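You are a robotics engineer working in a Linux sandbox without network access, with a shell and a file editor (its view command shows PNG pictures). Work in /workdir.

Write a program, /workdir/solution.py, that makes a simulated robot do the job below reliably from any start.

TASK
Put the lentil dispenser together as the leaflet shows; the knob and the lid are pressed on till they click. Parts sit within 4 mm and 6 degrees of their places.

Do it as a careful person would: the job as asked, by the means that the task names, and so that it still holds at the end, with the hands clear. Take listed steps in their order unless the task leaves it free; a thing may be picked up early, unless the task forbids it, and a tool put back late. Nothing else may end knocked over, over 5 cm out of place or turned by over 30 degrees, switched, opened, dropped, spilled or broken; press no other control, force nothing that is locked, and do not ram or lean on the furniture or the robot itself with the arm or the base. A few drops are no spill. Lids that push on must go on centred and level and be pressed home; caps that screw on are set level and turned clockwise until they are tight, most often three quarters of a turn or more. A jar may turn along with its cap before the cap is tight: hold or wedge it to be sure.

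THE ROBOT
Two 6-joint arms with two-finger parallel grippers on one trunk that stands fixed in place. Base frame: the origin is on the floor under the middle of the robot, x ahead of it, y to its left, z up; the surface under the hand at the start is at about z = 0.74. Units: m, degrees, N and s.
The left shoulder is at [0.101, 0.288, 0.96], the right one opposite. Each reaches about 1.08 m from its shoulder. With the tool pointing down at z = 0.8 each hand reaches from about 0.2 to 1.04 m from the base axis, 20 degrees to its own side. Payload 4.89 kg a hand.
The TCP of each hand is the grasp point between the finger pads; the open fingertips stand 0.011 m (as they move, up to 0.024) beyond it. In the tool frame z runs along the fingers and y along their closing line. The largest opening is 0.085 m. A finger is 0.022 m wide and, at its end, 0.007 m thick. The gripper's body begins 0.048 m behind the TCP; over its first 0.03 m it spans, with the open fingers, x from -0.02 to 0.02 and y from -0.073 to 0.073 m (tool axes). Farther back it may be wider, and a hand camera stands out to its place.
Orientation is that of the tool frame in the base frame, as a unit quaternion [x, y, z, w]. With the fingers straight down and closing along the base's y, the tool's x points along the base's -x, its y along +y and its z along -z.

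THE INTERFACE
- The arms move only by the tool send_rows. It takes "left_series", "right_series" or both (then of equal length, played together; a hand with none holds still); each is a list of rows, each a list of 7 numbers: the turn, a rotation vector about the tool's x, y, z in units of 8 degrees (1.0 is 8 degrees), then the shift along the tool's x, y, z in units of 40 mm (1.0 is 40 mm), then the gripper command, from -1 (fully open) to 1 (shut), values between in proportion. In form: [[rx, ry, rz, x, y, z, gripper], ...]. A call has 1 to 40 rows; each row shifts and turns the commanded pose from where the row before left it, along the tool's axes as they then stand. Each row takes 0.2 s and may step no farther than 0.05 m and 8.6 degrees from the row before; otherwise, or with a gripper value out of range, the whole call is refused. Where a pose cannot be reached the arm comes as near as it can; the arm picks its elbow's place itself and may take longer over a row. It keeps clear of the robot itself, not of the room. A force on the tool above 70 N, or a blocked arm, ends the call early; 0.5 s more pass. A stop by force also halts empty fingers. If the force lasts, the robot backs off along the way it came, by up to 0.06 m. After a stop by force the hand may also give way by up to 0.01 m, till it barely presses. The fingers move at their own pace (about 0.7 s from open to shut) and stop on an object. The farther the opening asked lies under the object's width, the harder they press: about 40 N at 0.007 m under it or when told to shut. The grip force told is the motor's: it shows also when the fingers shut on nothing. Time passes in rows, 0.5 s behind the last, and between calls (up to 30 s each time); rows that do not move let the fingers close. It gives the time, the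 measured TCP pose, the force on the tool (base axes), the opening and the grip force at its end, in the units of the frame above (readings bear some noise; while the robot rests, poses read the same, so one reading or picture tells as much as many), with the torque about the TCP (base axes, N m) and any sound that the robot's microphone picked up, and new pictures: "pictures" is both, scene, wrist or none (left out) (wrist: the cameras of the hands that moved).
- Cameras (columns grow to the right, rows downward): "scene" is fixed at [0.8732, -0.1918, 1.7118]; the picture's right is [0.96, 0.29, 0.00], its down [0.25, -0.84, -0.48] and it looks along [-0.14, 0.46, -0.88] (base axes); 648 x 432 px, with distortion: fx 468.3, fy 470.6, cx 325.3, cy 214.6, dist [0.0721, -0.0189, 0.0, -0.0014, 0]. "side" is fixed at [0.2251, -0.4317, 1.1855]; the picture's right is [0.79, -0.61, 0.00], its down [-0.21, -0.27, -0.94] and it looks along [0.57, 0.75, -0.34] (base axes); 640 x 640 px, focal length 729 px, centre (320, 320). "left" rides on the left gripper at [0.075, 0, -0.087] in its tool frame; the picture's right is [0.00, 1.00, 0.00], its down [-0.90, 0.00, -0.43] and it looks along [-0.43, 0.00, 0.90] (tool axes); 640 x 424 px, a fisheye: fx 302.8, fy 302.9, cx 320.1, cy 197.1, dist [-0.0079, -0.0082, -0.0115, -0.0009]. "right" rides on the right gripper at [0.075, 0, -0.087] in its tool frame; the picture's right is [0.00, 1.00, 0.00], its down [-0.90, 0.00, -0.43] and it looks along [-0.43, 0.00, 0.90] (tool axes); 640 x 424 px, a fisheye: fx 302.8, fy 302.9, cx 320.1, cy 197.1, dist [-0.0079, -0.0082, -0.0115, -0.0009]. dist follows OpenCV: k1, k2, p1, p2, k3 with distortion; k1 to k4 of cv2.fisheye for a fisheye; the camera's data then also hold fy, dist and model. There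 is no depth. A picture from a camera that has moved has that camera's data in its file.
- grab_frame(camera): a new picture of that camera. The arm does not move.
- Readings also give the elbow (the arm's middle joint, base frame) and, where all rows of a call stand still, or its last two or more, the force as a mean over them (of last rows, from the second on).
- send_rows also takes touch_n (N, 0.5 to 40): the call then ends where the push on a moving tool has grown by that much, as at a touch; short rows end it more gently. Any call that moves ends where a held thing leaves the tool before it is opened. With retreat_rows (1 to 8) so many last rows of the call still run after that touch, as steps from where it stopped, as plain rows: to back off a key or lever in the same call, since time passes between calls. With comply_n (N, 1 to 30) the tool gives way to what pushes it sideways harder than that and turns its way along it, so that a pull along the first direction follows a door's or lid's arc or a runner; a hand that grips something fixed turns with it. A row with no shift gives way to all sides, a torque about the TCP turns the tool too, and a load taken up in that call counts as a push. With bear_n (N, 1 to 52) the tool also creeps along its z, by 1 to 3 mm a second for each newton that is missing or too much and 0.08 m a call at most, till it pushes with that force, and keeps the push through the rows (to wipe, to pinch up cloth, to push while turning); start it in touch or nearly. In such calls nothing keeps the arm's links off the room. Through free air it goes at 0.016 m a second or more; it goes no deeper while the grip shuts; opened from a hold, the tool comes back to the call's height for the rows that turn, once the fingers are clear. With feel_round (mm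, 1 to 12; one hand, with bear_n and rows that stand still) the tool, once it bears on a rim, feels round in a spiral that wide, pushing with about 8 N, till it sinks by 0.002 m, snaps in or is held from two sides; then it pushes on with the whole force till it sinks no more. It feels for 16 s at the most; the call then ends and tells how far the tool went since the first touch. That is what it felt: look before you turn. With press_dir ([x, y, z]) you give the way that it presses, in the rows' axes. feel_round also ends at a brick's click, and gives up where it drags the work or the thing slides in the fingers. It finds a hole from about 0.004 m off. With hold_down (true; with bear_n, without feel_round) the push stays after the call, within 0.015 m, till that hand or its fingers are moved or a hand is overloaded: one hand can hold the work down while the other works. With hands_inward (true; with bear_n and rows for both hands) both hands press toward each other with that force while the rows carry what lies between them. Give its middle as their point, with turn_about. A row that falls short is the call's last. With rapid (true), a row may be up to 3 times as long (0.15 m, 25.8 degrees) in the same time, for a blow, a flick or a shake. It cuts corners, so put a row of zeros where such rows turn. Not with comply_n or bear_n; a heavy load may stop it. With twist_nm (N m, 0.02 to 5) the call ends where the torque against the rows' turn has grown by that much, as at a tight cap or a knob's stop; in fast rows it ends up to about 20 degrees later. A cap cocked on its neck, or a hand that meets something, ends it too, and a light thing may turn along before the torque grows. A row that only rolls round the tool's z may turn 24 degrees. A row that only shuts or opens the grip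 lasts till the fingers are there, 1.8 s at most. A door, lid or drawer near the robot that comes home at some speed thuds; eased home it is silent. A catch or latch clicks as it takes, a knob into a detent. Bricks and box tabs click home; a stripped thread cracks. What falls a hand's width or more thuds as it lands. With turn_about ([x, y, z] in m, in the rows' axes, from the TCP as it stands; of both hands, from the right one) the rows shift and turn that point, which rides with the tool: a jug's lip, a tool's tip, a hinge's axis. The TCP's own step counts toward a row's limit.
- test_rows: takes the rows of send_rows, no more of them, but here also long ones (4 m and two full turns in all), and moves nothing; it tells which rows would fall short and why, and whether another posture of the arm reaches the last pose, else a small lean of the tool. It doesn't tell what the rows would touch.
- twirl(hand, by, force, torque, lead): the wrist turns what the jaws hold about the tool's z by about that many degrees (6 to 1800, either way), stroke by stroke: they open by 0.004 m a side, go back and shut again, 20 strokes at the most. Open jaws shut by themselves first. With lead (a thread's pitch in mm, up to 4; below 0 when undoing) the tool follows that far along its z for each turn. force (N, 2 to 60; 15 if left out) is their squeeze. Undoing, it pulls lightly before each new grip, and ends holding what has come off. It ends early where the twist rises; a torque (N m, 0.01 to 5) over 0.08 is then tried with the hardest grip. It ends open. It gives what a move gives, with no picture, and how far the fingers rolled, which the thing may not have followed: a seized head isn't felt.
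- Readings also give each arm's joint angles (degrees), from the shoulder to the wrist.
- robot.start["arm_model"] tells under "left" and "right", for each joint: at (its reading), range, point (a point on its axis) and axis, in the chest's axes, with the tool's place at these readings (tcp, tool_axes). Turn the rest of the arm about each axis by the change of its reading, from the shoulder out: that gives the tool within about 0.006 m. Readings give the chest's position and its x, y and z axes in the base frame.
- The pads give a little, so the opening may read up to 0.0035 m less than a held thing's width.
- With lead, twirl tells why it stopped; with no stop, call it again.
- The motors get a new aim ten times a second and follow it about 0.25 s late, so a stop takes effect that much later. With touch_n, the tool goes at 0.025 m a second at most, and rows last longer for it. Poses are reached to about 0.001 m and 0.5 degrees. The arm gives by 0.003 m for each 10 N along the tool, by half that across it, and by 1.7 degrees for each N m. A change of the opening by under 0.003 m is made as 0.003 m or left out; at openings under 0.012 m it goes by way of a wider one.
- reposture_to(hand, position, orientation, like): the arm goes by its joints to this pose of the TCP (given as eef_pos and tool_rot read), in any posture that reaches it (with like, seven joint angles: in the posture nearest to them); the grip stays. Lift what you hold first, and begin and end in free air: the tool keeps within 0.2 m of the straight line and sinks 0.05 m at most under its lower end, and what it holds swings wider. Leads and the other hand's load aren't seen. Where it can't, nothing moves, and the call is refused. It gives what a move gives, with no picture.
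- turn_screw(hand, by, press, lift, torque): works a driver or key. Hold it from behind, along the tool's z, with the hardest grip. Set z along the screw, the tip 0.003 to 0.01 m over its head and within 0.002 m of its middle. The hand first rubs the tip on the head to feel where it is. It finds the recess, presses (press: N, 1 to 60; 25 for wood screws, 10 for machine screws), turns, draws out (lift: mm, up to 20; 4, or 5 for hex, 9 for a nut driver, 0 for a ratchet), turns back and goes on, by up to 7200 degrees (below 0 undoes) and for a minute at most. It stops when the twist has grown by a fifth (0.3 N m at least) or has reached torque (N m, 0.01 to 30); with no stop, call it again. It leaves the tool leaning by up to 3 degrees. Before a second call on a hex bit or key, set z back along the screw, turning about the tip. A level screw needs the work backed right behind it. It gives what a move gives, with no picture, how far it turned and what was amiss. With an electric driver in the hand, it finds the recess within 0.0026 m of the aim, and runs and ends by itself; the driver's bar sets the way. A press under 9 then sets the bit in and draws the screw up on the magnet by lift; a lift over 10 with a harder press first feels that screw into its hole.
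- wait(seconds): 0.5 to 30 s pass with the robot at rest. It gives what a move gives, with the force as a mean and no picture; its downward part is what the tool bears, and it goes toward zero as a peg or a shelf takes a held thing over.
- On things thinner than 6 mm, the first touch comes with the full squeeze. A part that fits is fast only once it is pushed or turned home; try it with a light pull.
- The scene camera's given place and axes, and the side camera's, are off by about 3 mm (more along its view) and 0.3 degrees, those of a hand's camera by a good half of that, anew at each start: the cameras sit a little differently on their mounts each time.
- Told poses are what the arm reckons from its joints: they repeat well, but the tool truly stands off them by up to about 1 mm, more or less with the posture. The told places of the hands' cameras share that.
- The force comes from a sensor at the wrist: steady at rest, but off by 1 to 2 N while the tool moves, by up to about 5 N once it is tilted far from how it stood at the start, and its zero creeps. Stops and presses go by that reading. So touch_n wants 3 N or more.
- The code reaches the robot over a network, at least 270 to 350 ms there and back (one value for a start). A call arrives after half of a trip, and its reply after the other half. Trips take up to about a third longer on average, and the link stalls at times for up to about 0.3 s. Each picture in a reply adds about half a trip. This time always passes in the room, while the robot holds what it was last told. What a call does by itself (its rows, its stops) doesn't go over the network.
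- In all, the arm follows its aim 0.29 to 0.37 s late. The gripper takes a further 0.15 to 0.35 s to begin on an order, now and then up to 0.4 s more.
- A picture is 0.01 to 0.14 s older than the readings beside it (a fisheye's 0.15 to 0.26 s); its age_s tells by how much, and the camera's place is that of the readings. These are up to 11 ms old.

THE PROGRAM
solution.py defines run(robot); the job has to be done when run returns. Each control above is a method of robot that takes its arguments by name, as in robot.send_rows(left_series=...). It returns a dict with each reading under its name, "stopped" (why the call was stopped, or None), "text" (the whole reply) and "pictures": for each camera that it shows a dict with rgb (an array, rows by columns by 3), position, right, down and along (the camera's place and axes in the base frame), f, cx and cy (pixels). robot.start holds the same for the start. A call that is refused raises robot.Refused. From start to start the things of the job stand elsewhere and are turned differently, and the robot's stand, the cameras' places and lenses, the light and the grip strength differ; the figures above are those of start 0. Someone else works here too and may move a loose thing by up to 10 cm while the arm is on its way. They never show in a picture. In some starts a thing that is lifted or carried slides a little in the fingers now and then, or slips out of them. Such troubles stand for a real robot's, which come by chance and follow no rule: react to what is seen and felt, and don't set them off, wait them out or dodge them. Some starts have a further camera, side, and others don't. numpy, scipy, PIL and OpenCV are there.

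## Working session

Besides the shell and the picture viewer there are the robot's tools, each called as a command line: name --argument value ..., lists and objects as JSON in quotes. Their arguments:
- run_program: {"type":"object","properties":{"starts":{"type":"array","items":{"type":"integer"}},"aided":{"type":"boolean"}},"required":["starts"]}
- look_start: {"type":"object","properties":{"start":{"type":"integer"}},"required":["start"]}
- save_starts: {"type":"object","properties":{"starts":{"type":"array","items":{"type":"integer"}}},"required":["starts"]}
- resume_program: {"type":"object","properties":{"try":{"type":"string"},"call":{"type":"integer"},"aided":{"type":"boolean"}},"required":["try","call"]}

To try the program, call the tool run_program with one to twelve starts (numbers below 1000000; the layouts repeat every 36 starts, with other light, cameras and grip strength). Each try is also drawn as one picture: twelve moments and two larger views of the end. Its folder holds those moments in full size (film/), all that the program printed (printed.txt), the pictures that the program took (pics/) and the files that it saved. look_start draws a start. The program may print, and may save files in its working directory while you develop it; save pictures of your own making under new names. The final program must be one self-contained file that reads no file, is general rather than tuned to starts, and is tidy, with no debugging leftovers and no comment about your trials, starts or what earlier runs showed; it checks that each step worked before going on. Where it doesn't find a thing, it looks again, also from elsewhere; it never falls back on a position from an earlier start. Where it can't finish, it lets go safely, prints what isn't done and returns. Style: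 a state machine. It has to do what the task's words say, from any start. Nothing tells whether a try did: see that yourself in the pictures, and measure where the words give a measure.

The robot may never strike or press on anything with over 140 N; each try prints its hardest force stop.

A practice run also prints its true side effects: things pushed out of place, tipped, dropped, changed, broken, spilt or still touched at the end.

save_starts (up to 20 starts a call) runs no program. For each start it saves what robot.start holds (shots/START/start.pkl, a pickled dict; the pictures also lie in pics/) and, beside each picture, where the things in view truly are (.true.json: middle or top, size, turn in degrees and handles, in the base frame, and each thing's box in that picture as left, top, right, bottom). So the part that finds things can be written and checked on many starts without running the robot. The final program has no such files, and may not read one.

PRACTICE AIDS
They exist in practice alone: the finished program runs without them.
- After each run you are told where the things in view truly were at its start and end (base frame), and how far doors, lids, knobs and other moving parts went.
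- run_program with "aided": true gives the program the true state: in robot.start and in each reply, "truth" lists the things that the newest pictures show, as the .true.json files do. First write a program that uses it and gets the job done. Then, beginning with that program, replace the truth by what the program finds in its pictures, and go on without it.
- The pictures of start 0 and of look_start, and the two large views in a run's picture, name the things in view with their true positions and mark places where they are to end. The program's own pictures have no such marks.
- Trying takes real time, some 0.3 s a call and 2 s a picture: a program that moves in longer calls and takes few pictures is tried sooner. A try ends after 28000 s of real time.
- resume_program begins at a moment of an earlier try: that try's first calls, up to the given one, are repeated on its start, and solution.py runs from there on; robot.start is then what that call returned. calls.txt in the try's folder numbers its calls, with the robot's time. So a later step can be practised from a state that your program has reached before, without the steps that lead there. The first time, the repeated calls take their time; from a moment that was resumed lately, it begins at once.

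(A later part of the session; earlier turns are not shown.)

```bash
cd /workdir; cat src/f_plan.py
```

```text
# ---------------------------------------------------------------- planning

BACK_OFF = 70 * MM              # from where a hand looks before it closes in
HOVER = 17 * MM                 # how far before its seat's rim a part waits
SLIDE = 22 * MM                 # room left under a carried part, as it may slide in the fingers


def clearance(arm, tool, gap, obstacles, load=None):
    """The room that the hand at this pose and opening, its wrist and its load's points have."""
    hand = gripper_at(gap)
    return min(obstacles.room(apply(tool, hand.points), hand.radii),
               obstacles.room(arm.posture(tool).knuckles[0], 0.065),
               np.inf if load is None else obstacles.room(apply(tool, load)))


def route(arm, start, goal, gap, obstacles, load=None, slide=0.0):
    """The legs (from, to, laps of yaw) of the lowest clear way between two tool poses, or None."""
    at_ends = [clearance(arm, T, gap, obstacles, load) - MM for T in (start, goal)]
    rolls = arm.posture([start, goal]).roll

    def clear(leg, drop=0.0):
        poses = line(*leg[:2], 15 * MM, laps=leg[2])
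        posture = arm.posture([leg[0], *poses])
        if posture.slack[1:].min() < -4 * MM or np.abs(np.diff(posture.roll)).max() > 90:
            return False
        for T in poses[np.argsort(np.arange(len(poses)) % 4, kind='stable')]:
            wanted = min(15 * MM, *(room + 0.15 * max(0.0, distance(T, end) - 0.04) if room > 0
                                    else room for room, end in zip(at_ends, (start, goal))))
            if clearance(arm, T, gap, obstacles, load) < wanted:
                return False
            if drop and obstacles.room(apply(T, load) - drop * Z) < 0:
                return False
        return True

    def via(T, height, pull):
        inward = unit((arm.base - T[:3, 3]) * (1, 1, 0))
        return moved(T, Z * max(0.0, height - T[2, 3]) + inward * pull)

    lowest = min(start[2, 3], goal[2, 3])
    for rise, pulls in sorted(product(np.arange(0, 0.4, 0.03), product((0, 0.04, 0.15), repeat=2)),
                              key=lambda option: option[0] + 2 * sum(option[1])):
        a, b = via(start, lowest + rise, pulls[0]), via(goal, lowest + rise, pulls[1])
        laps = (0, -1, 1) if abs(rolls[0] - rolls[1]) > 90 else (0,)
        across = next((leg for leg in ((a, b, k) for k in laps) if clear(leg, slide)), None)
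        if across:
            ends = [leg for leg in ((start, a, 0), (b, goal, 0)) if distance(*leg[:2]) > 0]
            if all(map(clear, ends)):
                return [leg for leg in ((start, a, 0), across, (b, goal, 0)) if leg is across or distance(*leg[:2]) > 0]
    return None


@dataclass(eq=False)
class Grasp:
    tool: np.ndarray            # in the part's frame
    width: float
    cost: float

    @property
    def openings(self):
        return [min(OPEN, self.width + extra * MM) for extra in (24, 14, 8)]


@lru_cache(maxsize=None)
def grasps(shape):
    """All ways to take a part, but for those that its likeness when turned gives."""
    found = []
    for pinch in shape.pinches:
        level = align(Y, pinch.line) if abs(pinch.line[2]) > 0.5 else turn(Z, heading(pinch.line) - 90)
        for tilt, depth, flip in product(range(0, 360, 15), pinch.depths, (0, 180)):
            width = pinch.width * MM
            tool = pose(np.multiply(pinch.point, MM)) @ level @ turn(Y, tilt) @ turn(Z, flip)
            grasp = Grasp(tool @ shift(z=depth * MM - tip_reach(width)), width,
                          pinch.cost + 0.3 * pinch.depths.index(depth))
            hand = gripper_at(grasp.openings[-1])
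            if all(shape.blocks.room(apply(grasp.tool @ shift(z=-back * MM), hand.points), hand.radii) > 1.2 * MM
                   for back in (0, 8, 16, 28, 44)):
                found.append(grasp)
    return found


@dataclass
class Hold:
    """How a hand holds a part at one place."""
    cost: float
    turn: np.ndarray            # which of the part's like poses the grasp refers to
    tool: np.ndarray
    opening: float


class Station:
    """The holds that an arm can have on a part in a given pose.

    entry is the shift to where the part comes from or goes; closing, if given, is the line that the fingers close on.
    """

    def __init__(self, arm, thing, obstacles, entry=30 * MM * Z, best_lean=0.0, closing=None):
        self.arm, self.thing, self.obstacles, self.entry, self.best_lean = arm, thing, obstacles, entry, best_lean
        self.upstanding = Blocks(obstacles.frames[2:], obstacles.sizes[2:])
        self.grasps, self.holds = grasps(thing.shape), {}
        self.tools = thing.pose @ thing.shape.turns @ np.array([grasp.tool for grasp in self.grasps])[:, None]
        postures = [arm.posture(T) for T in (self.tools, self.tools @ shift(z=-BACK_OFF), pose(entry) @ self.tools)]
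        slack = np.min([posture.slack for posture in postures], axis=0).reshape(self.tools.shape[:2])
        lean = np.degrees(np.arccos(np.clip(-self.tools[..., 2, 2], -1, 1)))
        askew = np.degrees(np.abs(self.tools[..., 2, 1]))
        costs = (((lean - best_lean) / 20) ** 2 + (askew / 15) ** 2 + (postures[0].roll.reshape(lean.shape) / 150) ** 4
                 + np.clip(1 - slack / 0.025, 0, 1))
        for T in arm.mishaps:
            offset = np.abs(self.tools - T)
            costs += 2.5 * ((offset[..., :3, 3].max(-1) < 0.012) & (offset[..., :3, :3].max((-1, -2)) < 0.15))
        lined_up = closing is None or np.abs(self.tools[..., :3, 1] @ closing) > 0.99
        self.costs = np.where((slack > 6 * MM) & lined_up, costs, np.inf)

    def hold(self, index):
        """The best hold with that grasp, or None."""
        if index not in self.holds:
            best = None
            for k in np.argsort(self.costs[index]):
                if self.costs[index, k] >= (best.cost if best else np.inf):
                    break
                fit = self.opening(self.grasps[index], self.tools[index, k])
                if fit and (best is None or self.costs[index, k] + fit[0] < best.cost):
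                    best = Hold(self.costs[index, k] + fit[0], self.thing.shape.turns[k], self.tools[index, k], fit[1])
            self.holds[index] = best
        return self.holds[index]

    def hardship(self, easy=4.0, hopeless=12.0):
        """By how much its best hold costs more than an easy one."""
        bounds, best = self.costs.min(1) + [grasp.cost for grasp in self.grasps], hopeless
        for index in np.argsort(bounds):
            if best <= max(easy, bounds[index]):
                break
            hold = self.hold(index)
            best = min(best, hold.cost) if hold else best
        return max(0.0, best - easy)

    def opening(self, grasp, tool):
        """A cost for how tight it gets round the hand, and the best opening for it; None if there is no room."""
        shut = [tool, moved(tool, self.entry / 2), moved(tool, self.entry)]
        if any(clearance(self.arm, T, grasp.width, self.obstacles) < 1.2 * MM for T in shut):
            return None
        options = []
        for rank, opening in enumerate(grasp.openings):
            way = [tool @ shift(z=-back) for back in (0, 0.015, 0.04, BACK_OFF)]
            if all(clearance(self.arm, T, opening, self.obstacles) > 1.2 * MM for T in way):
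                room = min(clearance(self.arm, T, opening, self.upstanding) for T in way)
                options.append((0.4 * rank + 3 * max(0.0, 1 - room / (8 * MM)), opening))
                if room > 8 * MM:
                    break
        return min(options, default=None)


@dataclass
class Move:
    """Taking a part from one place to another."""
    arm: Arm
    name: str
    grasp: Grasp
    pick: Hold
    put: Hold
    goal: np.ndarray
    cost: float
    final: bool = False         # whether the goal is the part's place in the dispenser


def transfer(start, end, final=False):
    """The best move between two stations of one arm, or None."""
    bounds = start.costs.min(1) + end.costs.min(1) + [grasp.cost for grasp in start.grasps]
    best = None
    for index in np.argsort(bounds):
        if bounds[index] >= (best.cost - 0.5 if best else np.inf):
            break
        pick = start.hold(index)
        put = pick and end.hold(index)
        if put:
            cost = start.grasps[index].cost + pick.cost + put.cost
            if best is None or cost < best.cost:
                best = Move(start.arm, start.thing.name, start.grasps[index], pick, put, end.thing.pose, cost, final)
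    return best


def cheapest(moves):
    return min(filter(None, moves), key=lambda move: move.cost, default=None)


def viewpoint(arm, target, reach, yaw, obstacles):
    """A clear tool pose, turned about so, from which the camera sees the target from that far; or None."""
    options = product((0, 20, -20, 40, -40, 60, -60, 90, -90), (0, 12, 24, 36, 48))
    for more, lean in sorted(options, key=lambda option: abs(option[0]) + 1.2 * option[1]):
        T = tool_pose((0, 0, 0), yaw + more, lean)
        T = moved(T, target - apply(T @ CAMERA @ turn(X, 8), Z * reach))
        if arm.posture(T).slack[0] > 5 * MM and clearance(arm, T, OPEN, obstacles) > 0.02:
            return T
    return None


@dataclass
class Steadying:
    """How the left hand holds a seated part from above: the TCP's height on it, the yaws that it may have, the gaps."""
    name: str
    height: float
    yaws: tuple
    width: float
    opening: float

    def tool(self, arm, place):
        poses = [place @ tool_pose((0, 0, self.height), yaw) for yaw in self.yaws]
        return poses[0] if abs(arm.posture(poses[0]).roll[0]) < 160 else poses[1]


BY_HOUSING = Steadying('housing', 43 * MM, (-90, 90), 56 * MM, OPEN)
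BY_HANDLE = Steadying('lid', 13 * MM + tip_reach(24 * MM), (0, 180), 24 * MM, 54 * MM)
# In the housing's frame: the shut right hand, with its fingertips' upper edge on the middle of the knob's face.
TIPS_ON_KNOB = tool_pose((0, -50.5 * MM, 39 * MM), 90, 60) @ shift(9 * MM, 0, 0.5 * MM - tip_reach(0))


def hand_blocks(tool, gap):
    return gripper_at(gap).blocks.at(tool)


class Planner:
    def __init__(self, world, left, right):
        self.world, self.left, self.right = world, left, right

    def seat_station(self, thing, carrier, obstacles):
        """The station at a part's seat on a carrier in this pose."""
        seat = SEATS[thing.name]
        entry = -carrier[:3, :3] @ seat.way * (seat.travel * MM + HOVER)
        seated = thing.at(carrier @ seat.place)
        if thing.name == 'knob':
            obstacles += hand_blocks(BY_HOUSING.tool(self.left, carrier), BY_HOUSING.width).grown(4 * MM)
            return Station(self.right, seated, obstacles, entry, best_lean=60)
        return Station(self.left, seated, obstacles, entry, closing=carrier[:3, 1] if thing.name == 'lid' else None)

    def next_move(self, thing):
        """The move that brings a part nearer to its place; where other parts are in the way, one of theirs."""
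        plan = self.foot_move if thing.name == 'foot' else self.part_move
        move = plan(thing)
        loose = [other for other in self.world.known([thing]) if not other.seated]
        for other in sorted(loose, key=lambda other: norm(other.centre - thing.centre))[:4] if move is None else ():
            where, other.pose = other.pose, None
            freed = plan(thing)
            other.pose = where
            if freed:
                kept_free = drum(110, 0, 20).at(pose(thing.centre)) + drum(110, 0, 20).at(pose(freed.goal[:3, 3]))
                move = self.to_spot(other, other.shape.ups[0], self.world.obstacles([other]), kept_free)
            if move:
                break
        return move

    def part_move(self, thing):
        """The move to a part's seat, or else to a free spot from where the way is easier."""
        obstacles = self.world.obstacles([thing])
        seat = self.seat_station(thing, self.world.parts[SEATS[thing.name].carrier].pose, obstacles)
        direct = transfer(Station(seat.arm, thing, obstacles, best_lean=seat.best_lean / 2), seat, final=True)
        if direct and direct.cost < 4:
            return direct
        move = self.to_spot(thing, thing.shape.ups[0], obstacles, onward=seat)
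        if direct and not (move and move.cost < direct.cost):
            return direct
        if move or is_upright(thing):
            return move
        sides = product((seat, None), sorted(thing.shape.ups[1:], key=lambda up: -up[2]))
        return next(filter(None, (self.to_spot(thing, up, obstacles, onward=onward) for onward, up in sides)), None)

    def to_spot(self, thing, up, obstacles, kept_free=Blocks([], []), onward=None):
        """The best move to a free spot, to lie with that side up; its cost is mostly that of going onward."""
        starts, moves = [Station(arm, thing, obstacles) for arm in (self.left, self.right)], []
        for spot in self.free_spots(thing, up, obstacles + kept_free):
            ends = {start.arm: Station(start.arm, spot, obstacles) for start in starts}
            move = cheapest(transfer(start, ends[start.arm]) for start in starts)
            if move and onward:
                second = transfer(ends[onward.arm], onward)
                move.cost = 0.3 * move.cost + 1 + second.cost if second else np.inf
            if move and move.cost < np.inf:
                moves.append(move)
            if len(moves) >= 6:
                break
        return cheapest(moves)

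    def free_spots(self, thing, up, obstacles):
        """A part laid, turned various ways, on the roomiest spots of the board that both arms reach well."""
        board, rest = self.world.board.pose, thing.shape.resting(up)
        radius = norm(apply(rest, thing.shape.mesh.corners)[:, :2]).max()
        xs, ys = (np.arange(radius + 0.02 - half, half - radius - 0.02, 0.01) for half in BOARD_SIZE / 2)
        points = apply(board, np.array(list(product(xs, ys, [0.01]))))
        room = obstacles.gaps(points, slice(2, None)).min(0) - radius
        far = np.maximum(*(norm((points - arm.base)[:, :2]) for arm in (self.left, self.right)))
        merit = np.where(room > 0.01, np.minimum(room, 0.09) - 0.3 * np.maximum(far - 0.85, 0), -np.inf)
        turns = rest @ thing.shape.turns @ inverse(rest)
        for _ in range(6):
            point = points[merit.argmax()]
            if merit.max() == -np.inf:
                return
            merit[norm(points - point) < 0.06] = -np.inf
            for yaw in range(0, 360 // sum(turns[:, 2, 2] > 0.999), 45):
                yield thing.at(shift(*point[:2], BOARD_Z) @ turn(Z, yaw) @ rest)

    def foot_move(self, foot):
        """The move to the nearest pose of the foot in which the hands can do all steps; if it stays, without grasp."""
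        obstacles = self.world.obstacles([foot])
        start = Station(self.left, foot, obstacles)
        steps = 0.02 * np.arange(-8, 9)
        options = sorted(product(steps, steps, range(-90, 90, 10)),
                         key=lambda option: np.hypot(option[0], option[1]) / 0.05 + abs(option[2]) / 30)

        def moves():
            for x, y, yaw in options:
                place = self.facing(moved(foot.pose @ turn(Z, yaw), (x, y, 0)))
                if self.within_reach(place) and x == y == yaw == 0:
                    yield Move(self.left, foot.name, None, None, None, place, 0.0, True)
                elif self.within_reach(place) and self.fits(foot.at(place), obstacles):
                    yield transfer(start, Station(self.left, foot.at(place), obstacles), final=True)

        tried = []
        for move in islice(filter(None, moves()), 25):
            tried.append((self.hardship(move.goal), move))
            if tried[-1][0] == 0:
                break
        return min(tried, key=lambda trial: trial[0], default=(0, None))[1]

    def facing(self, foot):
        """The foot's pose, told so that the knob's side is the one toward the right arm."""
        return foot if foot[:3, 1] @ (foot[:3, 3] - self.right.base) > 0 else foot @ turn(Z, 180)

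    def within_reach(self, place):
        knob = place @ tool_pose((0, -0.03, 0.131), 90, 60)
        lids = [place @ shift(z=0.286), place @ leaning(0, 5) @ shift(z=0.216)]
        return (self.right.posture(knob).slack[0] > 0.018
                and self.left.posture([BY_HANDLE.tool(self.left, lid) for lid in lids]).slack.min() > 0.01)

    def fits(self, foot, obstacles):
        points = apply(foot.pose, foot.shape.points)
        return self.world.overhang(points).max() < -5 * MM and obstacles.gaps(points, slice(2, None)).min() > 10 * MM

    def hardship(self, place):
        """How awkward it is, with the foot there, to take the parts near it and to put all parts in; 0 if easy."""
        parts = {name: thing.at(thing.pose) for name, thing in self.world.parts.items()}
        parts['foot'].pose, total = place, 0.0
        for name, seat in SEATS.items():
            thing, carrier = parts[name], parts[seat.carrier].pose
            others = [other.blocks for other in parts.values() if other is not thing and other.pose is not None]
            obstacles = sum(others, self.world.furniture())
            station = self.seat_station(thing, carrier, obstacles)
            total += 3 * station.hardship()
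            if thing.pose is not None and distance(thing.pose, place) < 0.2:
                total += min(Station(arm, thing, obstacles).hardship() for arm in {station.arm, self.left})
            thing.pose = carrier @ seat.place
        return total
```

```bash
cd /workdir; cat src/b_shapes.py; cat dev/drop.py dev/resume.py dev/ed.py
```

```text
# ------------------------------------------------- shapes (sizes are in mm)

def rect(width, depth, z, radius=0.0, x=0.0, y=0.0):
    """A ring of points round a rectangle, counter-clockwise, its corners rounded if asked."""
    points = []
    for k, (sx, sy) in enumerate(((1, 1), (-1, 1), (-1, -1), (1, -1))):
        for a in np.radians(90 * k + np.linspace(0, 90, 5)) if radius else [0.0]:
            points.append((x + sx * (width / 2 - radius) + radius * np.cos(a),
                           y + sy * (depth / 2 - radius) + radius * np.sin(a), z))
    return np.array(points)


def squares(*levels, x=0.0):
    return [rect(width, width, z, x=x) for width, z in levels]


def circles(*levels, count=32):
    a = np.arange(count) * 2 * np.pi / count
    return [np.c_[r * np.cos(a), r * np.sin(a), np.full(count, z)] for r, z in levels]


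def doubled(half):
    """A ring from one half of it."""
    return np.vstack([half, np.multiply(half, (-1, -1, 1))])


def solid(*rings):
    """The skin through these rings, closed at both ends."""
    first, last = (np.tile(ring.mean(0), (len(ring), 1)) for ring in (rings[0], rings[-1]))
    return [first, *rings, last]


def tube(*rings):
    return [*rings, rings[0]]


class Mesh:
    """Faces and edges of skins, each a list of rings that runs up the outside and down the inside."""

    def __init__(self, skins, clear=()):
        quads, edges, beside = [], [], []
        for index, skin in enumerate([*skins, *clear]):
            a = np.array(skin) * MM
            b = np.roll(a, -1, axis=1)
            quad = np.stack([a[:-1], b[:-1], b[1:], a[1:]], axis=2)
            normal = unit(np.cross(quad[:, :, 2] - quad[:, :, 0], quad[:, :, 3] - quad[:, :, 1]) * 1e6)
            for i in range(0 if np.allclose(a[0], a[-1]) else 1, len(a) - 1):
                edges.append(np.stack([a[i], b[i]], axis=1))
                beside.append(np.stack([normal[i - 1], normal[i]], axis=1))
            edges.append(np.stack([a[:-1], a[1:]], axis=2).reshape(-1, 2, 3))
            beside.append(np.stack([np.roll(normal, 1, axis=1), normal], axis=2).reshape(-1, 2, 3))
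            if index < len(skins):
                quads.append(quad.reshape(-1, 4, 3))
        quads, edges, beside = np.vstack(quads), np.vstack(edges), np.vstack(beside)
        triangles = np.vstack([quads[:, [0, 1, 2]], quads[:, [0, 2, 3]]])
        area = norm(np.cross(triangles[:, 1] - triangles[:, 0], triangles[:, 2] - triangles[:, 0]))
        self.triangles = triangles[area > 1e-10]
        real = (norm(edges[:, 1] - edges[:, 0]) > 0.8 * MM) & (norm(beside).min(1) > 0.5)
        self.edges, self.beside = edges[real], beside[real]
        self.crease = dot(self.beside[:, 0], self.beside[:, 1]) < 0.88
        self.corners = np.unique(self.edges.reshape(-1, 3), axis=0)
        self.centre = (self.corners.min(0) + self.corners.max(0)) / 2
        self.radius = norm(self.corners - self.centre).max()

    def depth(self, eye, points):
        """For the ray from the eye to each point, the share of it that lies before the first face."""
        a, b, c = np.moveaxis(self.triangles - eye, 1, 0)
        duals = np.stack([np.cross(b, c), np.cross(c, a), np.cross(a, b)])
        volume = dot(a, duals[0])
        facing = volume < -1e-13
        duals = (duals[:, facing] / volume[facing, None]).astype(np.float32)
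        u, v, w = (points - eye).astype(np.float32) @ duals.transpose(0, 2, 1)
        return 1 / np.where((u >= 0) & (v >= 0) & (w >= 0), u + v + w, 0).max(1, initial=1e-9)

    def hides(self, eye, points):
        return (1 - self.depth(eye, points)) * norm(points - eye) > 0.4 * MM

    def contour(self, eye, step):
        """Points, a step apart, and directions of the edges that show from the eye."""
        facing = dot(self.beside, (eye - self.edges[:, 0])[:, None]) > 0
        edges = self.edges[(facing[:, 0] != facing[:, 1]) | (self.crease & facing[:, 0])]
        along = edges[:, 1] - edges[:, 0]
        ends = np.cumsum(norm(along))
        marks = np.arange(step / 2, ends[-1], step)
        k = np.searchsorted(ends, marks)
        directions = unit(along[k])
        points = edges[k, 1] - directions * (ends[k] - marks)[:, None]
        shown = ~self.hides(eye, points)
        return points[shown], directions[shown]


class Blocks:
    """Boxes with rounded upright edges: the stand-ins for things when room is checked."""

    def __init__(self, frames, sizes):
        self.frames, self.sizes = np.reshape(frames, (-1, 4, 4)), np.reshape(sizes, (-1, 4))

    def __add__(self, other):
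        return Blocks(np.vstack([self.frames, other.frames]), np.vstack([self.sizes, other.sizes]))

    def at(self, T):
        return Blocks(T @ self.frames, self.sizes)

    def grown(self, by):
        return Blocks(self.frames, np.maximum(self.sizes + by, 0))

    def gaps(self, points, which=slice(None)):
        """The distance from each block to each point, below zero inside."""
        frames, sizes = self.frames[which], self.sizes[which, None]
        q = np.abs((points - frames[:, None, :3, 3]) @ frames[:, :3, :3]) - sizes[..., :3]
        rounding = sizes[..., 3]
        return outside(outside(q[..., 0] + rounding, q[..., 1] + rounding) - rounding, q[..., 2])

    def room(self, points, radii=0.0, enough=0.03):
        """The least distance to any of the balls round these points, up to what is enough."""
        low, high = points.min(0), points.max(0)
        near = self.gaps((low + high)[None] / 2)[:, 0] < norm(high - low) / 2 + np.max(radii) + enough
        return float((self.gaps(points, near) - radii).min(initial=enough))

    def surface(self, step):
        """Points all over the blocks, about a step apart."""
        clouds = []
        for frame, size in zip(self.frames, self.sizes):
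            half, rounding = size[:3], size[3]
            grid = np.stack(np.meshgrid(*(np.linspace(-h, h, int(2 * h / step) + 2) for h in half)), -1)
            points = grid[(np.abs(grid) > half - 1e-9).any(-1)]
            core = np.clip(points[:, :2], rounding - half[:2], half[:2] - rounding)
            rim = points[:, :2] - core
            points[:, :2] = core + unit(rim) * np.minimum(norm(rim), rounding)[:, None]
            clouds.append(apply(frame, points))
        return np.vstack(clouds)

    def mesh(self):
        return Mesh([solid(*(apply(frame, rect(2 * x, 2 * y, z)) / MM for z in (-h, h)))
                     for frame, (x, y, h, _) in zip(self.frames, self.sizes)])


def outside(a, b):
    return np.hypot(np.maximum(a, 0), np.maximum(b, 0)) + np.minimum(np.maximum(a, b), 0)


def block(width, depth, low, high, radius=0.0, x=0.0, y=0.0):
    return Blocks(shift(x * MM, y * MM, (low + high) / 2 * MM),
                  np.array([width / 2, depth / 2, (high - low) / 2, radius]) * MM)


def drum(radius, low, high):
    return block(2 * radius, 2 * radius, low, high, radius)


def pair(blocks):
    return blocks + blocks.at(turn(Z, 180))


def spins(count):
    return np.array([turn(Z, 360 * k / count) for k in range(count)])


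def flip(height):
    """Turning a part end for end about this height."""
    return shift(z=2 * height * MM) @ turn(X, 180)


@dataclass
class Pinch:
    """A way to hold a part: the point between the pads, their line, and how far the tips reach past it."""
    point: tuple
    line: np.ndarray
    width: float
    depths: tuple
    cost: float = 0.0


@dataclass(eq=False)
class Shape:
    mesh: Mesh
    blocks: Blocks
    tone: str
    ups: tuple = (Z,)           # the directions in the part that can point up when it rests
    turns: np.ndarray = field(default_factory=lambda: spins(1))     # the motions that leave it looking the same
    pinches: tuple = ()
    doubles: tuple = ()         # the motions that leave it looking nearly the same
    plainness: float = 1.0      # the share of its edges that can be expected to show

    @cached_property
    def points(self):
        return self.blocks.surface(8 * MM)

    def resting(self, up):
        """Its pose on the plane z = 0 with this direction up, its middle over the origin."""
        T = align(up, Z)
        x, y, _ = apply(T, self.mesh.centre)
        return shift(-x, -y, -apply(T, self.mesh.corners)[:, 2].min()) @ T


def foot_shape():
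    skins = [solid(rect(152, 116, 0, 14), rect(152, 116, 13.5, 14))]
    for side in (1, -1):
        skins.append(solid(*squares((22, 13.5), (22, 32), (14.6, 32), (10.8, 29.3), (10.8, 14), x=58 * side)))
        skins.append(solid(rect(60, 2.5, 13.5, y=43.7 * side), rect(60, 2.5, 17.5, y=43.7 * side)))
    blocks = block(152, 116, 0, 14, 14) + pair(block(22, 22, 14, 32, x=58) + block(60, 2.5, 14, 17.5, y=43.7))
    return Shape(Mesh(skins), blocks, 'pale', (Z,), spins(2), (Pinch((58, 0, 26), X, 22, (10,)),))


def tray_shape():
    dish = solid(rect(91, 78.6, 0, 6), rect(92, 80, 13, 6), rect(86, 74, 13, 3), rect(85, 73, 4, 3))
    ring = tube(*circles((28.5, 4), (28.5, 6.6), (27.8, 6.6), (26, 4)))
    return Shape(Mesh([dish, ring]), block(92, 80, 0, 13, 6), 'dark', (Z, -Z), spins(2),
                 (Pinch((0, 0, 9), Y, 80, (4,)), Pinch((0, 0, 9), Y, 80, (1.5,), 4.0)))


def cup_shape():
    mesh = Mesh([solid(*circles((23.4, 0), (27, 42), (25, 42), (21.6, 2)))])
    return Shape(mesh, drum(25.2, 0, 21) + drum(27, 21, 42), 'steel', (Z, -Z, X - 0.086 * Z), spins(24),
                 (Pinch((0, 0, 36), Y, 54, (12, 6)), Pinch((0, 0, 24), Y, 52, (10,), 2.0)), (flip(21),), 0.8)


def post_shape():
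    mesh = Mesh([solid(*squares((7.6, 0), (10, 1.2), (10, 82.8), (7.6, 84)))])
    turns = np.vstack([spins(4), spins(4) @ flip(42)])
    return Shape(mesh, block(10, 10, 0, 84), 'steel', (Z, X), turns,
                 (Pinch((0, 0, 68), Y, 10, (12,)), Pinch((0, 0, 58), Y, 10, (3, -1.5), 1.0)))


def bridge_shape():
    def outline(z):
        return doubled([(x, y, z) for x, y in ((31.6, -31.6), (31.6, -12.6), (70, -12.6),
                                               (70, 12.6), (31.6, 12.6), (31.6, 31.6))])

    def window(width, z):
        return doubled([(width / 2, y, z) for y in (-width / 2, -12, -11, 11, 12, width / 2)])

    skins = [tube(outline(14), outline(20), window(48, 20), window(45.2, 18.5), window(45.2, 14))]
    for side in (1, -1):
        skins.append(solid(*squares((10.8, 13.9), (10.8, 2.7), (14.6, 0), (22, 0), (22, 14), x=58 * side)))
    blocks = block(63.3, 63.3, 14, 20) + block(140, 25.2, 14, 20) + pair(block(22, 22, 0, 14, x=58))
    return Shape(Mesh(skins), blocks, 'pale', (Z, -Z, Y + 0.9 * Z), spins(2),
                 (Pinch((0, 0, 17), Y, 63.3, (12, 8, 4)), Pinch((0, 30, 17), X, 63.3, (7, 3, 0), 1.5),
                  Pinch((50, 0, 17), Y, 25.2, (8, 4), 1.5)))


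def housing_shape():
    def wall(width, z=None):
        slotted = ((-width / 2, 62), (-7.35, 62), (-4.42, 57), (-4.4, 34.8),
                   (4.4, 34.8), (4.42, 57), (7.35, 62), (width / 2, 62))
        return doubled([(x, -width / 2, top if z is None else z) for x, top in slotted])

    mesh = Mesh([tube(wall(40, 0), wall(44.6, 2.5), wall(44.6, 12), wall(56, 12), wall(56),
                      wall(50), wall(50, 14), wall(38, 14), wall(38, 0))])
    return Shape(mesh, block(44.6, 44.6, 0, 12) + block(56, 56, 12, 62), 'steel', (Z, -Z, X, Y), spins(2),
                 (Pinch((0, 0, 48), X, 56, (12,)), Pinch((0, 0, 48), Y, 56, (12,), 0.3),
                  Pinch((0, 0, 34), X, 56, (4, -8), 1.0), Pinch((0, 0, 34), Y, 56, (4, -8), 1.3)), (turn(Z, 90),))


def wheel_shape():
    def star(z):
        paddle = np.array([(6.7, -1.15, z), (20.8, -1.15, z), (20.8, 1.15, z), (6.7, 1.15, z)])
        return np.vstack([apply(T, paddle) for T in spins(6)])

    axle = circles((3, -38), (4, -37), (4, 23), (7.3, 23), (7.3, 25.8), (4, 25.8), (4, 37), (3, 38), count=16)
    return Shape(Mesh([solid(star(-29.1), star(16.6)), solid(*axle)]), drum(19, -29, 17) + drum(4, -38, 38),
                 'red', (Y,), spins(6), (Pinch((0, 0, 0), Z, 76, (13, 9)),), (flip(-6.25),), 0.85)


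def knob_shape():
    mesh = Mesh([solid(*circles((4.2, 14), (4.2, 2), (5.5, 0), (13.4, 0), (13.4, 19.2), (12.6, 20), count=24))])
    return Shape(mesh, drum(14, 0, 20), 'dark', (Z, -Z, X), spins(24),
                 (Pinch((0, 0, 15), Y, 27.5, (5, 2)), Pinch((0, 0, 5), Y, 27.5, (5, 2), 1.0)), (flip(10),))


def canister_shape():
    base = tube(rect(67.5, 67.5, 0, 6), rect(67.5, 67.5, 8, 6), rect(76.6, 76.6, 8, 13), rect(76.6, 76.6, 10.4, 13),
                *(rect(width, width, z, 0.01) for width, z in ((47.4, 10.4), (47.4, 8), (57, 8), (61, 0))))
    walls = [rect(76, 76, 10.4, 12.5), rect(76, 76, 76, 12.5), rect(72, 72, 76, 10.5), rect(72, 72, 10.4, 10.5)]
    return Shape(Mesh([base], [walls]), block(67.5, 67.5, 0, 8, 6) + block(76, 76, 8, 76, 12), 'clear',
                 (Z, -Z, X), spins(4), (Pinch((0, 0, 62), Y, 76, (10,)), Pinch((0, 0, 40), Y, 76, (-12,), 1.0)))


def lid_shape():
    plate = solid(rect(67, 67, 0, 6), rect(71, 71, 2, 7), rect(71, 71, 6, 7), rect(77, 77, 6, 9), rect(77, 77, 9, 9))
    handle = solid(*circles((12, 9), (12, 26), (11, 27), count=24))
    return Shape(Mesh([plate, handle]), block(71, 71, 0, 6, 7) + block(77, 77, 6, 9, 9) + drum(12, 9, 27), 'dark',
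                 (Z, -Z), spins(4), tuple(Pinch((0, 0, 21), T[:3, 1], 24, (8, 4)) for T in spins(16)[:4]))


def board_shape():
    skins, blocks = [solid(rect(300, 770, -16, 7), rect(300, 770, 0, 7))], block(300, 770, -16, 0)
    for place in HOLDERS:
        x, y, _ = place[:3, 3] / MM
        levels = (21.6, 0), (21.6, 20.6), (14.4, 20.6), (10.8, 18), (10.8, 1)
        skins.append(solid(*(rect(width, width, z, x=x, y=y) for width, z in levels)))
        blocks += block(22, 22, 0, 21, x=x, y=y)
    return Shape(Mesh(skins), blocks, 'wood')


def leaflet_shape():
    """The sheet on its easel, from the middle of its lower edge."""
    sheet = [apply(SHEET_LEAN, ring) for ring in solid(rect(2, 420, 0, x=1), rect(2, 420, 302, x=1))]
    return Shape(Mesh([sheet]), block(30, 420, 0, 305, x=13).at(SHEET_LEAN) + block(170, 420, 0, 20, x=85), 'pale')


def pads_shape():
    """The finger pads of the open gripper, in the tool frame: rubber on a grey backing."""
    def outline(y):
        return apply(turn(X, 90), np.vstack([rect(21, 37, y, 4.1, y=-7.7)[:10], rect(21, 37, y, y=-7.5)[2:]]))

    layers = [solid(outline(inner), outline(outer)) for inner, outer in ((42.8, 44.2), (44.21, 49.8))]
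    return Shape(Mesh([[apply(T, ring) for ring in layer] for T in spins(2) for layer in layers]), None, 'steel')


SHEET_LEAN = turn(Y, 28.5)
HOLDERS = [shift(-75 * MM, y * MM) for y in (135, 195)]     # where the board has sockets for the loose posts
BOARD, LEAFLET, PADS = board_shape(), leaflet_shape(), pads_shape()
SHAPES = dict(foot=foot_shape(), tray=tray_shape(), cup=cup_shape(), post=post_shape(), bridge=bridge_shape(),
              housing=housing_shape(), wheel=wheel_shape(), knob=knob_shape(), canister=canister_shape(),
              lid=lid_shape())


@dataclass
class Seat:
    """Where a part belongs: on which part, how it lies there, and the way that it goes in."""
    carrier: str
    place: np.ndarray           # its pose in the carrier's frame
    travel: float               # how far it sinks in, in mm
    leeway: float               # how far short it may seem, in mm, and yet be past the rim
    way: tuple = (0, 0, -1)     # in the carrier's frame


# In the leaflet's order. The knob's side is -y; it is aimed a little high, since the axle can lift but not sink.
SEATS = {
    'tray': Seat('foot', shift(z=14 * MM), 18, 8),
    'cup': Seat('tray', shift(z=4 * MM), 9, 6),
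    'first post': Seat('foot', shift(-58 * MM, 0, 14 * MM), 18, 8),
    'second post': Seat('foot', shift(58 * MM, 0, 14 * MM), 18, 8),
    'bridge': Seat('foot', shift(z=84 * MM), 14, 8),
    'housing': Seat('bridge', shift(z=8 * MM), 12, 8),
    'wheel': Seat('housing', shift(0, -6.2 * MM, 39 * MM) @ turn(X, 90), 44, 8),
    'knob': Seat('housing', shift(0, -30.5 * MM, 40.2 * MM) @ turn(X, 90), 14, 5.5, (0, 1, 0)),
    'canister': Seat('housing', shift(z=54 * MM), 8, 5.5),
    'lid': Seat('canister', shift(z=70 * MM), 6, 4),
}

HEAD = ('bridge', 'housing', 'wheel', 'knob', 'canister', 'lid')       # what the posts bear
IDLERS = ('wheel', 'knob')      # they turn and slide freely, so they tell nothing of how the rest stands
STRAIGHT, SLUMPED = (0, 0), (-3.5, -10.5)       # leans of posts and head; slumped, all play in the sockets is used up
LEANS = (STRAIGHT, SLUMPED, (-3, -3), (0, -6.5), (3.5, 3.5))            # in which they can come to rest


def leaning(posts, head):
    """The head's motion in the foot's frame when, by the play in the sockets, the posts and it lean back so far."""
    return shift(z=14 * MM) @ turn(X, -posts) @ shift(z=84 * MM) @ turn(X, posts - head) @ shift(z=-98 * MM)


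OPEN = 85 * MM


def finger_swing(gap):
    """The angle of the parallel links that carry a finger."""
    return np.degrees(np.arcsin((gap / MM / 2 - 5) / 57.15))


def tip_reach(gap):
    """How far the fingertips stand beyond the TCP: they swing forward as they close."""
    return (57.15 * np.cos(np.radians(finger_swing(gap))) - 32.1) * MM


@dataclass
class Gripper:
    """The hand at one opening, in the tool frame: as blocks, as balls that line it, and as its camera sees it."""
    blocks: Blocks
    points: np.ndarray
    radii: np.ndarray
    mesh: Mesh


@lru_cache(maxsize=None)
def gripper(gap_mm):
    h, e, swing = gap_mm / 2, tip_reach(gap_mm * MM) / MM, turn(X, -finger_swing(gap_mm * MM))
    pads = pair(block(22, 38, h, h + 7.5, 4, y=e - 19).at(turn(X, 90)))
    links = pair(block(16, 13, e - 50, e - 18, y=h + 8.5) + block(26, 28, e - 60, e - 42, y=h + 17)
                 + block(39, 13, -6, 63).at(shift(0, 12.7 * MM, -79 * MM) @ swing)
                 + block(28, 13, -12, 63).at(shift(0, 30.6 * MM, -86 * MM) @ swing))
    palm = block(40, 76, -95, -55) + drum(38, -142, -65) + pair(block(28, 36, -100, -70, y=55))
    camera = block(46, 44, -124, -76, x=81) + block(30, 30, -142, -110, x=50) + block(30, 30, -155, -125, x=-50)
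    balls = ((pads.surface(4 * MM), 0), (links.grown(-2 * MM).surface(8 * MM), 2.5 * MM),
             ((palm + camera).grown(-5 * MM).surface(12 * MM), 7 * MM),
             (np.outer(np.arange(-300, -150, 20) * MM, Z), 48 * MM))
    return Gripper(pads + links + palm + camera + drum(45, -300, -142), np.vstack([points for points, _ in balls]),
                   np.concatenate([np.full(len(points), radius) for points, radius in balls]),
                   (pads + links + palm).mesh())


def gripper_at(gap):
    return gripper(int(round(gap / MM)))

# practice only: opens the fingers on the way with chosen parts, to try the recovery
_send_rows=Spy.send_rows
_DROPS=[['cup','wheel','lid'],['first post','knob'],['tray','housing','canister'],['second post','bridge','knob'],['cup','housing','canister'],['wheel','first post','lid']]
_travel=Job.travel
def travel(s,arm,goal):
    if not hasattr(s,'drops'):
        k=int(s.robot.start['pictures']['scene']['rgb'].sum()); s.rng=np.random.default_rng(k); s.drops=list(_DROPS[int(__import__('os').environ.get('X',k))%6]); print('drops',s.drops)
    if s.in_hand is not None and arm is s.arm and s.move.name in s.drops and s.state=='carry':
        s.drops.remove(s.move.name)
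        legs=route(arm,arm.aim,goal,arm.gap,s.obstacles(arm),apply(s.in_hand,s.part.shape.points))
        P=[T for a,b,l in legs for T in glide(a,b,.03,l)]; k=int(len(P)*s.rng.uniform(.15,.55))+1
        arm.follow(P[:k]); print('DROP',s.move.name,'from',(arm.tool@s.in_hand)[:3,3].round(3)*1e3); arm.set_gap(arm.gap+.012); arm.follow([moved(arm.aim,.03*Z)]*2); arm.set_gap(0)
        raise Trouble('the part left the fingers')
    _travel(s,arm,goal)
Job.travel=travel
"""resume.py RUN [N [STATE [extra.py]]]: lists the snapshots, or builds solution.py to go on from the snapshot at call N"""
import sys,pickle,base64,os
def build(snap,extra=''):
    open('/workdir/tmp/resume_tail.py','w').write(f"import base64\nRESUME=pickle.loads(base64.b64decode({base64.b64encode(pickle.dumps(snap))!r}))\n")
    os.system(f'/workdir/build.sh dev/probe.py tmp/resume_tail.py {extra}')
if __name__=='__main__':
    S=pickle.load(open(f'/workdir/runs/{sys.argv[1]}/log.pkl','rb'))['snaps']
    if len(sys.argv)<3: print(' '.join(f"{s['n']}:{s['state']}"+(f"({s['move']['name']})" if s['state']=='approach' else '') for s in S))
    else: build([s for s in S if s['n']==int(sys.argv[2]) and (len(sys.argv)<4 or s['state']==sys.argv[3])][0],' '.join(sys.argv[4:]))
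def sub(f,a,b):
    f=f if '/' in f else [p for p in __import__('glob').glob('/workdir/src/*.py') if p.split('/')[-1].startswith(f)][0]
    s=open(f).read(); assert s.count(a)==1,(f,a[:60],s.count(a)); open(f,'w').write(s.replace(a,b))
def cut(f,a,b,new):
    """replace from the start of a up to the start of b (None: end of file)"""
    f=f if '/' in f else [p for p in __import__('glob').glob('/workdir/src/*.py') if p.split('/')[-1].startswith(f)][0]
    s=open(f).read(); assert s.count(a)==1,(f,a[:60],s.count(a)); i=s.index(a); j=s.index(b,i+1) if b else len(s); open(f,'w').write(s[:i]+new+s[j:])
```

```bash
cd /workdir; cat dev/probe.py; ls runs | tr '\n' ' '; nproc
```

```text
# ======== dev instrumentation (not part of the final program)
import pickle,time,traceback
NAMES={'dispenser foot':'foot','spill tray':'tray','catch cup':'cup','post':'post','bridge':'bridge','wheel housing':'housing','paddle wheel':'wheel','turning knob':'knob','canister':'canister','canister lid':'lid'}
np.set_printoptions(suppress=True,precision=1,linewidth=200)
_print=print; TRACE=open('trace.txt','w')
def print(*a):
    _print(*a,file=TRACE,flush=True); t=str(a[0])
    if not(t[:1] in '[ ' or t.endswith('in its place')): _print(*a)
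class Spy:
    def __init__(s,r): s.r=r; s.start=r.start; s.Refused=r.Refused; s.t=0; s.n=0; s.truth=[]; s.hook=None; s.real=[0,0]
    def send_rows(s,**k):
        s.hook and s.hook(); t0=time.time(); o=s.r.send_rows(**k); s.real[0]+=time.time()-t0; s.t=o['t']; s.n+=1
        s.text=o['text']; odd=[l for l in s.text.split('\n') if not re.match(r'(t|left_|right_|chest|heard|stopped)\b|left_|right_',l) and l.strip() and "joints allow" not in l]
        if odd: print('   call',s.n,' / '.join(odd)[:300])
        h=[l for l in o['text'].split('\n') if l.startswith('heard')]
        if h or o['stopped'] and 'as was asked' not in o['stopped']: print('   call',s.n,h,o['stopped'])
        return o
    def grab_frame(s,**k):
        t0=time.time(); o=s.r.grab_frame(**k); s.real[1]+=time.time()-t0; s.truth=o.get('truth',[]); s.n+=1; return o
LOG=[]; SNAPS=[]; RESUME=None
_settle=Fit.settle; FITS=[]
def settle(self,tries=1):
    _settle(self,tries); self.sc=self.score(); FITS.append(self); del FITS[:-20]; return self
Fit.settle=settle
class Probe(Job):
    def look(s,arm):
        v=Job.look(s,arm); s.looked=True
        LOG.append(dict(state=s.state,side=arm.side,pic=v.picture,gap=arm.gap,truth=s.robot.truth,mount=arm.mount,name=s.move and s.move.name,in_hand=s.in_hand,n=s.robot.n,
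            other=(s.other(arm).tool,s.other(arm).gap),sway=s.world.sway,poses={k:p.pose for k,p in s.world.parts.items()},seated=[k for k,p in s.world.parts.items() if p.seated],board=s.world.board.pose))
        return v
    def err(s,p):
        c=[t for t in s.robot.truth if NAMES.get(t['name'])==p.name.split()[-1]]
        if not c or p.pose is None: return ''
        t=min(c,key=lambda t:norm(np.array(t['centre'])-p.centre))
        return f"{p.name[:4]}{(p.centre-t['centre'])*1e3} y{t['yaw']:.0f} t{t['tilt']}"
    def tower(s):
        T={NAMES.get(t['name']):t for t in s.robot.truth}
        if 'foot' not in T: return ''
        f=T['foot']; y=s.world.foot.pose[:3,1] if s.world.foot.pose is not None else Y
        return ''.join(f" {n[:2]}{(np.array(T[n]['centre'])-f['centre'])@y*1e3:.0f}t{T[n]['tilt']}" for n in('bridge','canister','lid') if n in T and (n=='bridge' or s.world.parts[n].seated))
    def press(s,goal,way,zero,firmly):
        a=s.arm; tr=[]; h=None if s.stand is None else s.left; h0=h and h.tool
        def spy(): l=zero-a.force; tr.append(f"{(goal[:3,3]-a.tool[:3,3])@way*1e3:.1f}:{l@way:.0f}/{norm(l-way*(l@way)):.0f}"+(f"h{(h.tool-h0)[:3,3]@way*1e3:.1f}" if h else '')+'!'*a.clicked)
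        s.robot.hook=spy
        try: r=Job.press(s,goal,way,zero,firmly)
        finally: spy(); s.robot.hook=None; print('     press',' '.join(tr),'lat',(a.tool-goal)[:3,3]*1e3)
        return r
    def snap(s,state):
        w=s.world; m=s.move; hd=lambda h:h and dict(vars(h))
        return dict(state=state,n=s.robot.n,board=w.board.pose,leaflet=w.leaflet.pose,doubt=w.leaflet_doubt,cloths=(w.cloths.frames,w.cloths.sizes),last_seen={k:t.pose for k,t in w.last_seen.items()},sway=w.sway,lean=w.lean,
            parts={k:{a:b for a,b in vars(p).items() if a!='shape'} for k,p in w.parts.items()},arms={a.side:dict(mount=a.mount,aim=a.aim,opening=a.opening) for a in(s.left,s.right)},
            move=m and dict(vars(m),arm=m.arm.side,grasp=hd(m.grasp),pick=hd(m.pick),put=hd(m.put)),
            job={k:v for k,v in vars(s).items() if isinstance(v,(int,float,bool,tuple,np.ndarray,type(None))) and k not in('move','world','planner')})
    def restore(s,d):
        s.world=w=World(d['board']); s.planner=Planner(w,s.left,s.right); w.leaflet.pose=d['leaflet']; w.leaflet_doubt=d['doubt']; w.cloths=Blocks(*d['cloths']); w.last_seen={k:w.parts[k].at(p) for k,p in d['last_seen'].items()}; w.sway=d['sway']; w.lean=d['lean']
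        for k,v in d['parts'].items(): vars(w.parts[k]).update(v)
        for k,v in d['arms'].items(): vars(getattr(s,k)).update(v)
        m=d['move']; vars(s).update(d['job']); s.robot.n=d['n']
        if m: s.move=Move(**dict(m,arm=getattr(s,m['arm']),grasp=m['grasp'] and Grasp(**m['grasp']),pick=m['pick'] and Hold(**m['pick']),put=m['put'] and Hold(**m['put'])))
        return getattr(s,d['state'])
    def run(s):
        state=s.restore(RESUME) if RESUME else s.locate_board; t00=time.time()
        while state:
            if s.world: SNAPS.append(s.snap(state.__name__))
            s.state=state.__name__; s.looked=False; FITS.clear(); t0=time.process_time(); held=s.in_hand
            try: nxt=state()
            except (Trouble,GiveUp,s.robot.Refused) as e:
                nxt=s.after(e,state)
                if isinstance(e,Blocked): print('    ',' | '.join(l for l in s.robot.text.split('\n') if re.search('joint|force:|reach|pos',l))[:700], 'aims',s.left.aim[:3,3]*1e3,s.right.aim[:3,3]*1e3)
            except Exception: traceback.print_exc(); nxt=None
            m=s.move; x=''
            if s.state=='choose' and m and m.grasp and nxt==s.approach: x=f"{m.name} {m.arm.side} final={m.final} lean {angle_between(m.pick.tool[:3,2],-Z):.0f}/{angle_between(m.put.tool[:3,2],-Z):.0f} open {m.pick.opening*1e3:.0f} c{m.cost:.1f}"
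            if s.looked and m and s.state not in('search','survey','view_foot','confirm'):
                x=' '.join(f'{f.sc*100:.0f}' for f in FITS[-{'aim':20,'check_seat':9,'inspect':9,'push_wheel':9}.get(s.state,1):])+' '+s.err(s.part)
                if s.state in('aim','check_seat') and m.name in SEATS: x+=' '+s.err(s.world.parts[SEATS[m.name].carrier])
                if s.state=='check_seat' and FITS: f=FITS[-1]; x+=f' tw{np.r_[f.twist[:3]*1e3,np.degrees(f.twist[3:])]}'
                if s.state=='aim' and held is not None and s.in_hand is not None: w=twist_between(np.eye(4),s.in_hand@inverse(held)); x+=f' slip{np.r_[w[:3]*1e3,np.degrees(w[3:])]}'
                if s.state=='grasp': x+=f' gap{s.arm.gap*1e3:.1f} w{s.weight:.1f}'
            if s.looked and s.world.parts['knob'].seated and s.state not in('approach','grasp'): w=twist_between(shift(z=.098),s.world.sway@shift(z=.098)); x+=f' {s.world.lean} sway[{w[1]*1e3:.1f} {np.degrees(w[3]):.1f}] true'+s.tower()
            if s.state in('survey','search','confirm'): x='missing '+str([p.name for p in s.world.missing()])+' doubt '+str([p.name for p in s.world.known() if p.doubtful])+(f' {FITS[-1].sc:.2f}' if FITS else '')
            if x: print(f'[{s.robot.n} t{s.robot.t:.0f}] {s.state} {x}'+(f' cpu{time.process_time()-t0:.0f}' if time.process_time()-t0>4 else ''))
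            if s.looked: LOG[-1]['after']={k:p.pose for k,p in s.world.parts.items()}
            state=nxt
        pickle.dump(dict(log=LOG,snaps=SNAPS,start=s.robot.start,mounts=dict(left=s.left.mount,right=s.right.mount)),open('log.pkl','wb')); print('real s',round(time.time()-t00),'rows/pics',np.round(s.robot.real),'cpu',round(time.process_time()),'setbacks',dict(s.setbacks))
def run(robot): Probe(Spy(robot)).run()
003_start26 004_start9 005_start9 006_start24 007_start24 008_start24 009_start24 010_start24 011_start12 012_start0 012_start15 012_start17 012_start26 013_start0 013_start15 013_start17 013_start26 014_start40 014_start44 014_start48 014_start56 014_start57 014_start60 014_start65 014_start71 015_start9 016_start9 017_start1 017_start24 018_start24 019_start24 020_start24 021_start24 022_start24 023_start24 024_start24 025_start1 025_start9 026_start0 026_start15 026_start17 026_start26 027_start26 028_start15 028_start17 028_start26 029_start100 029_start107 029_start76 029_start80 029_start92 029_start93 030_start107 030_start110 030_start111 030_start113 030_start114 030_start115 030_start118 030_start119 030_start120 031_start110 031_start45 031_start49 031_start50 031_start52 031_start54 031_start55 031_start58 031_start59 032_start101 032_start61 032_start63 032_start66 032_start67 032_start68 032_start69 032_start70 032_start84 032_start96 033_start121 033_start122 033_start123 033_start124 033_start125 033_start126 033_start127 033_start128 033_start68 033_start93 034_start129 034_start130 034_start131 034_start132 034_start133 034_start134 034_start135 034_start136 034_start137 034_start138 035_start111 035_start123 035_start130 035_start132 035_start137 035_start58 035_start59 035_start63 035_start66 035_start70 2
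```

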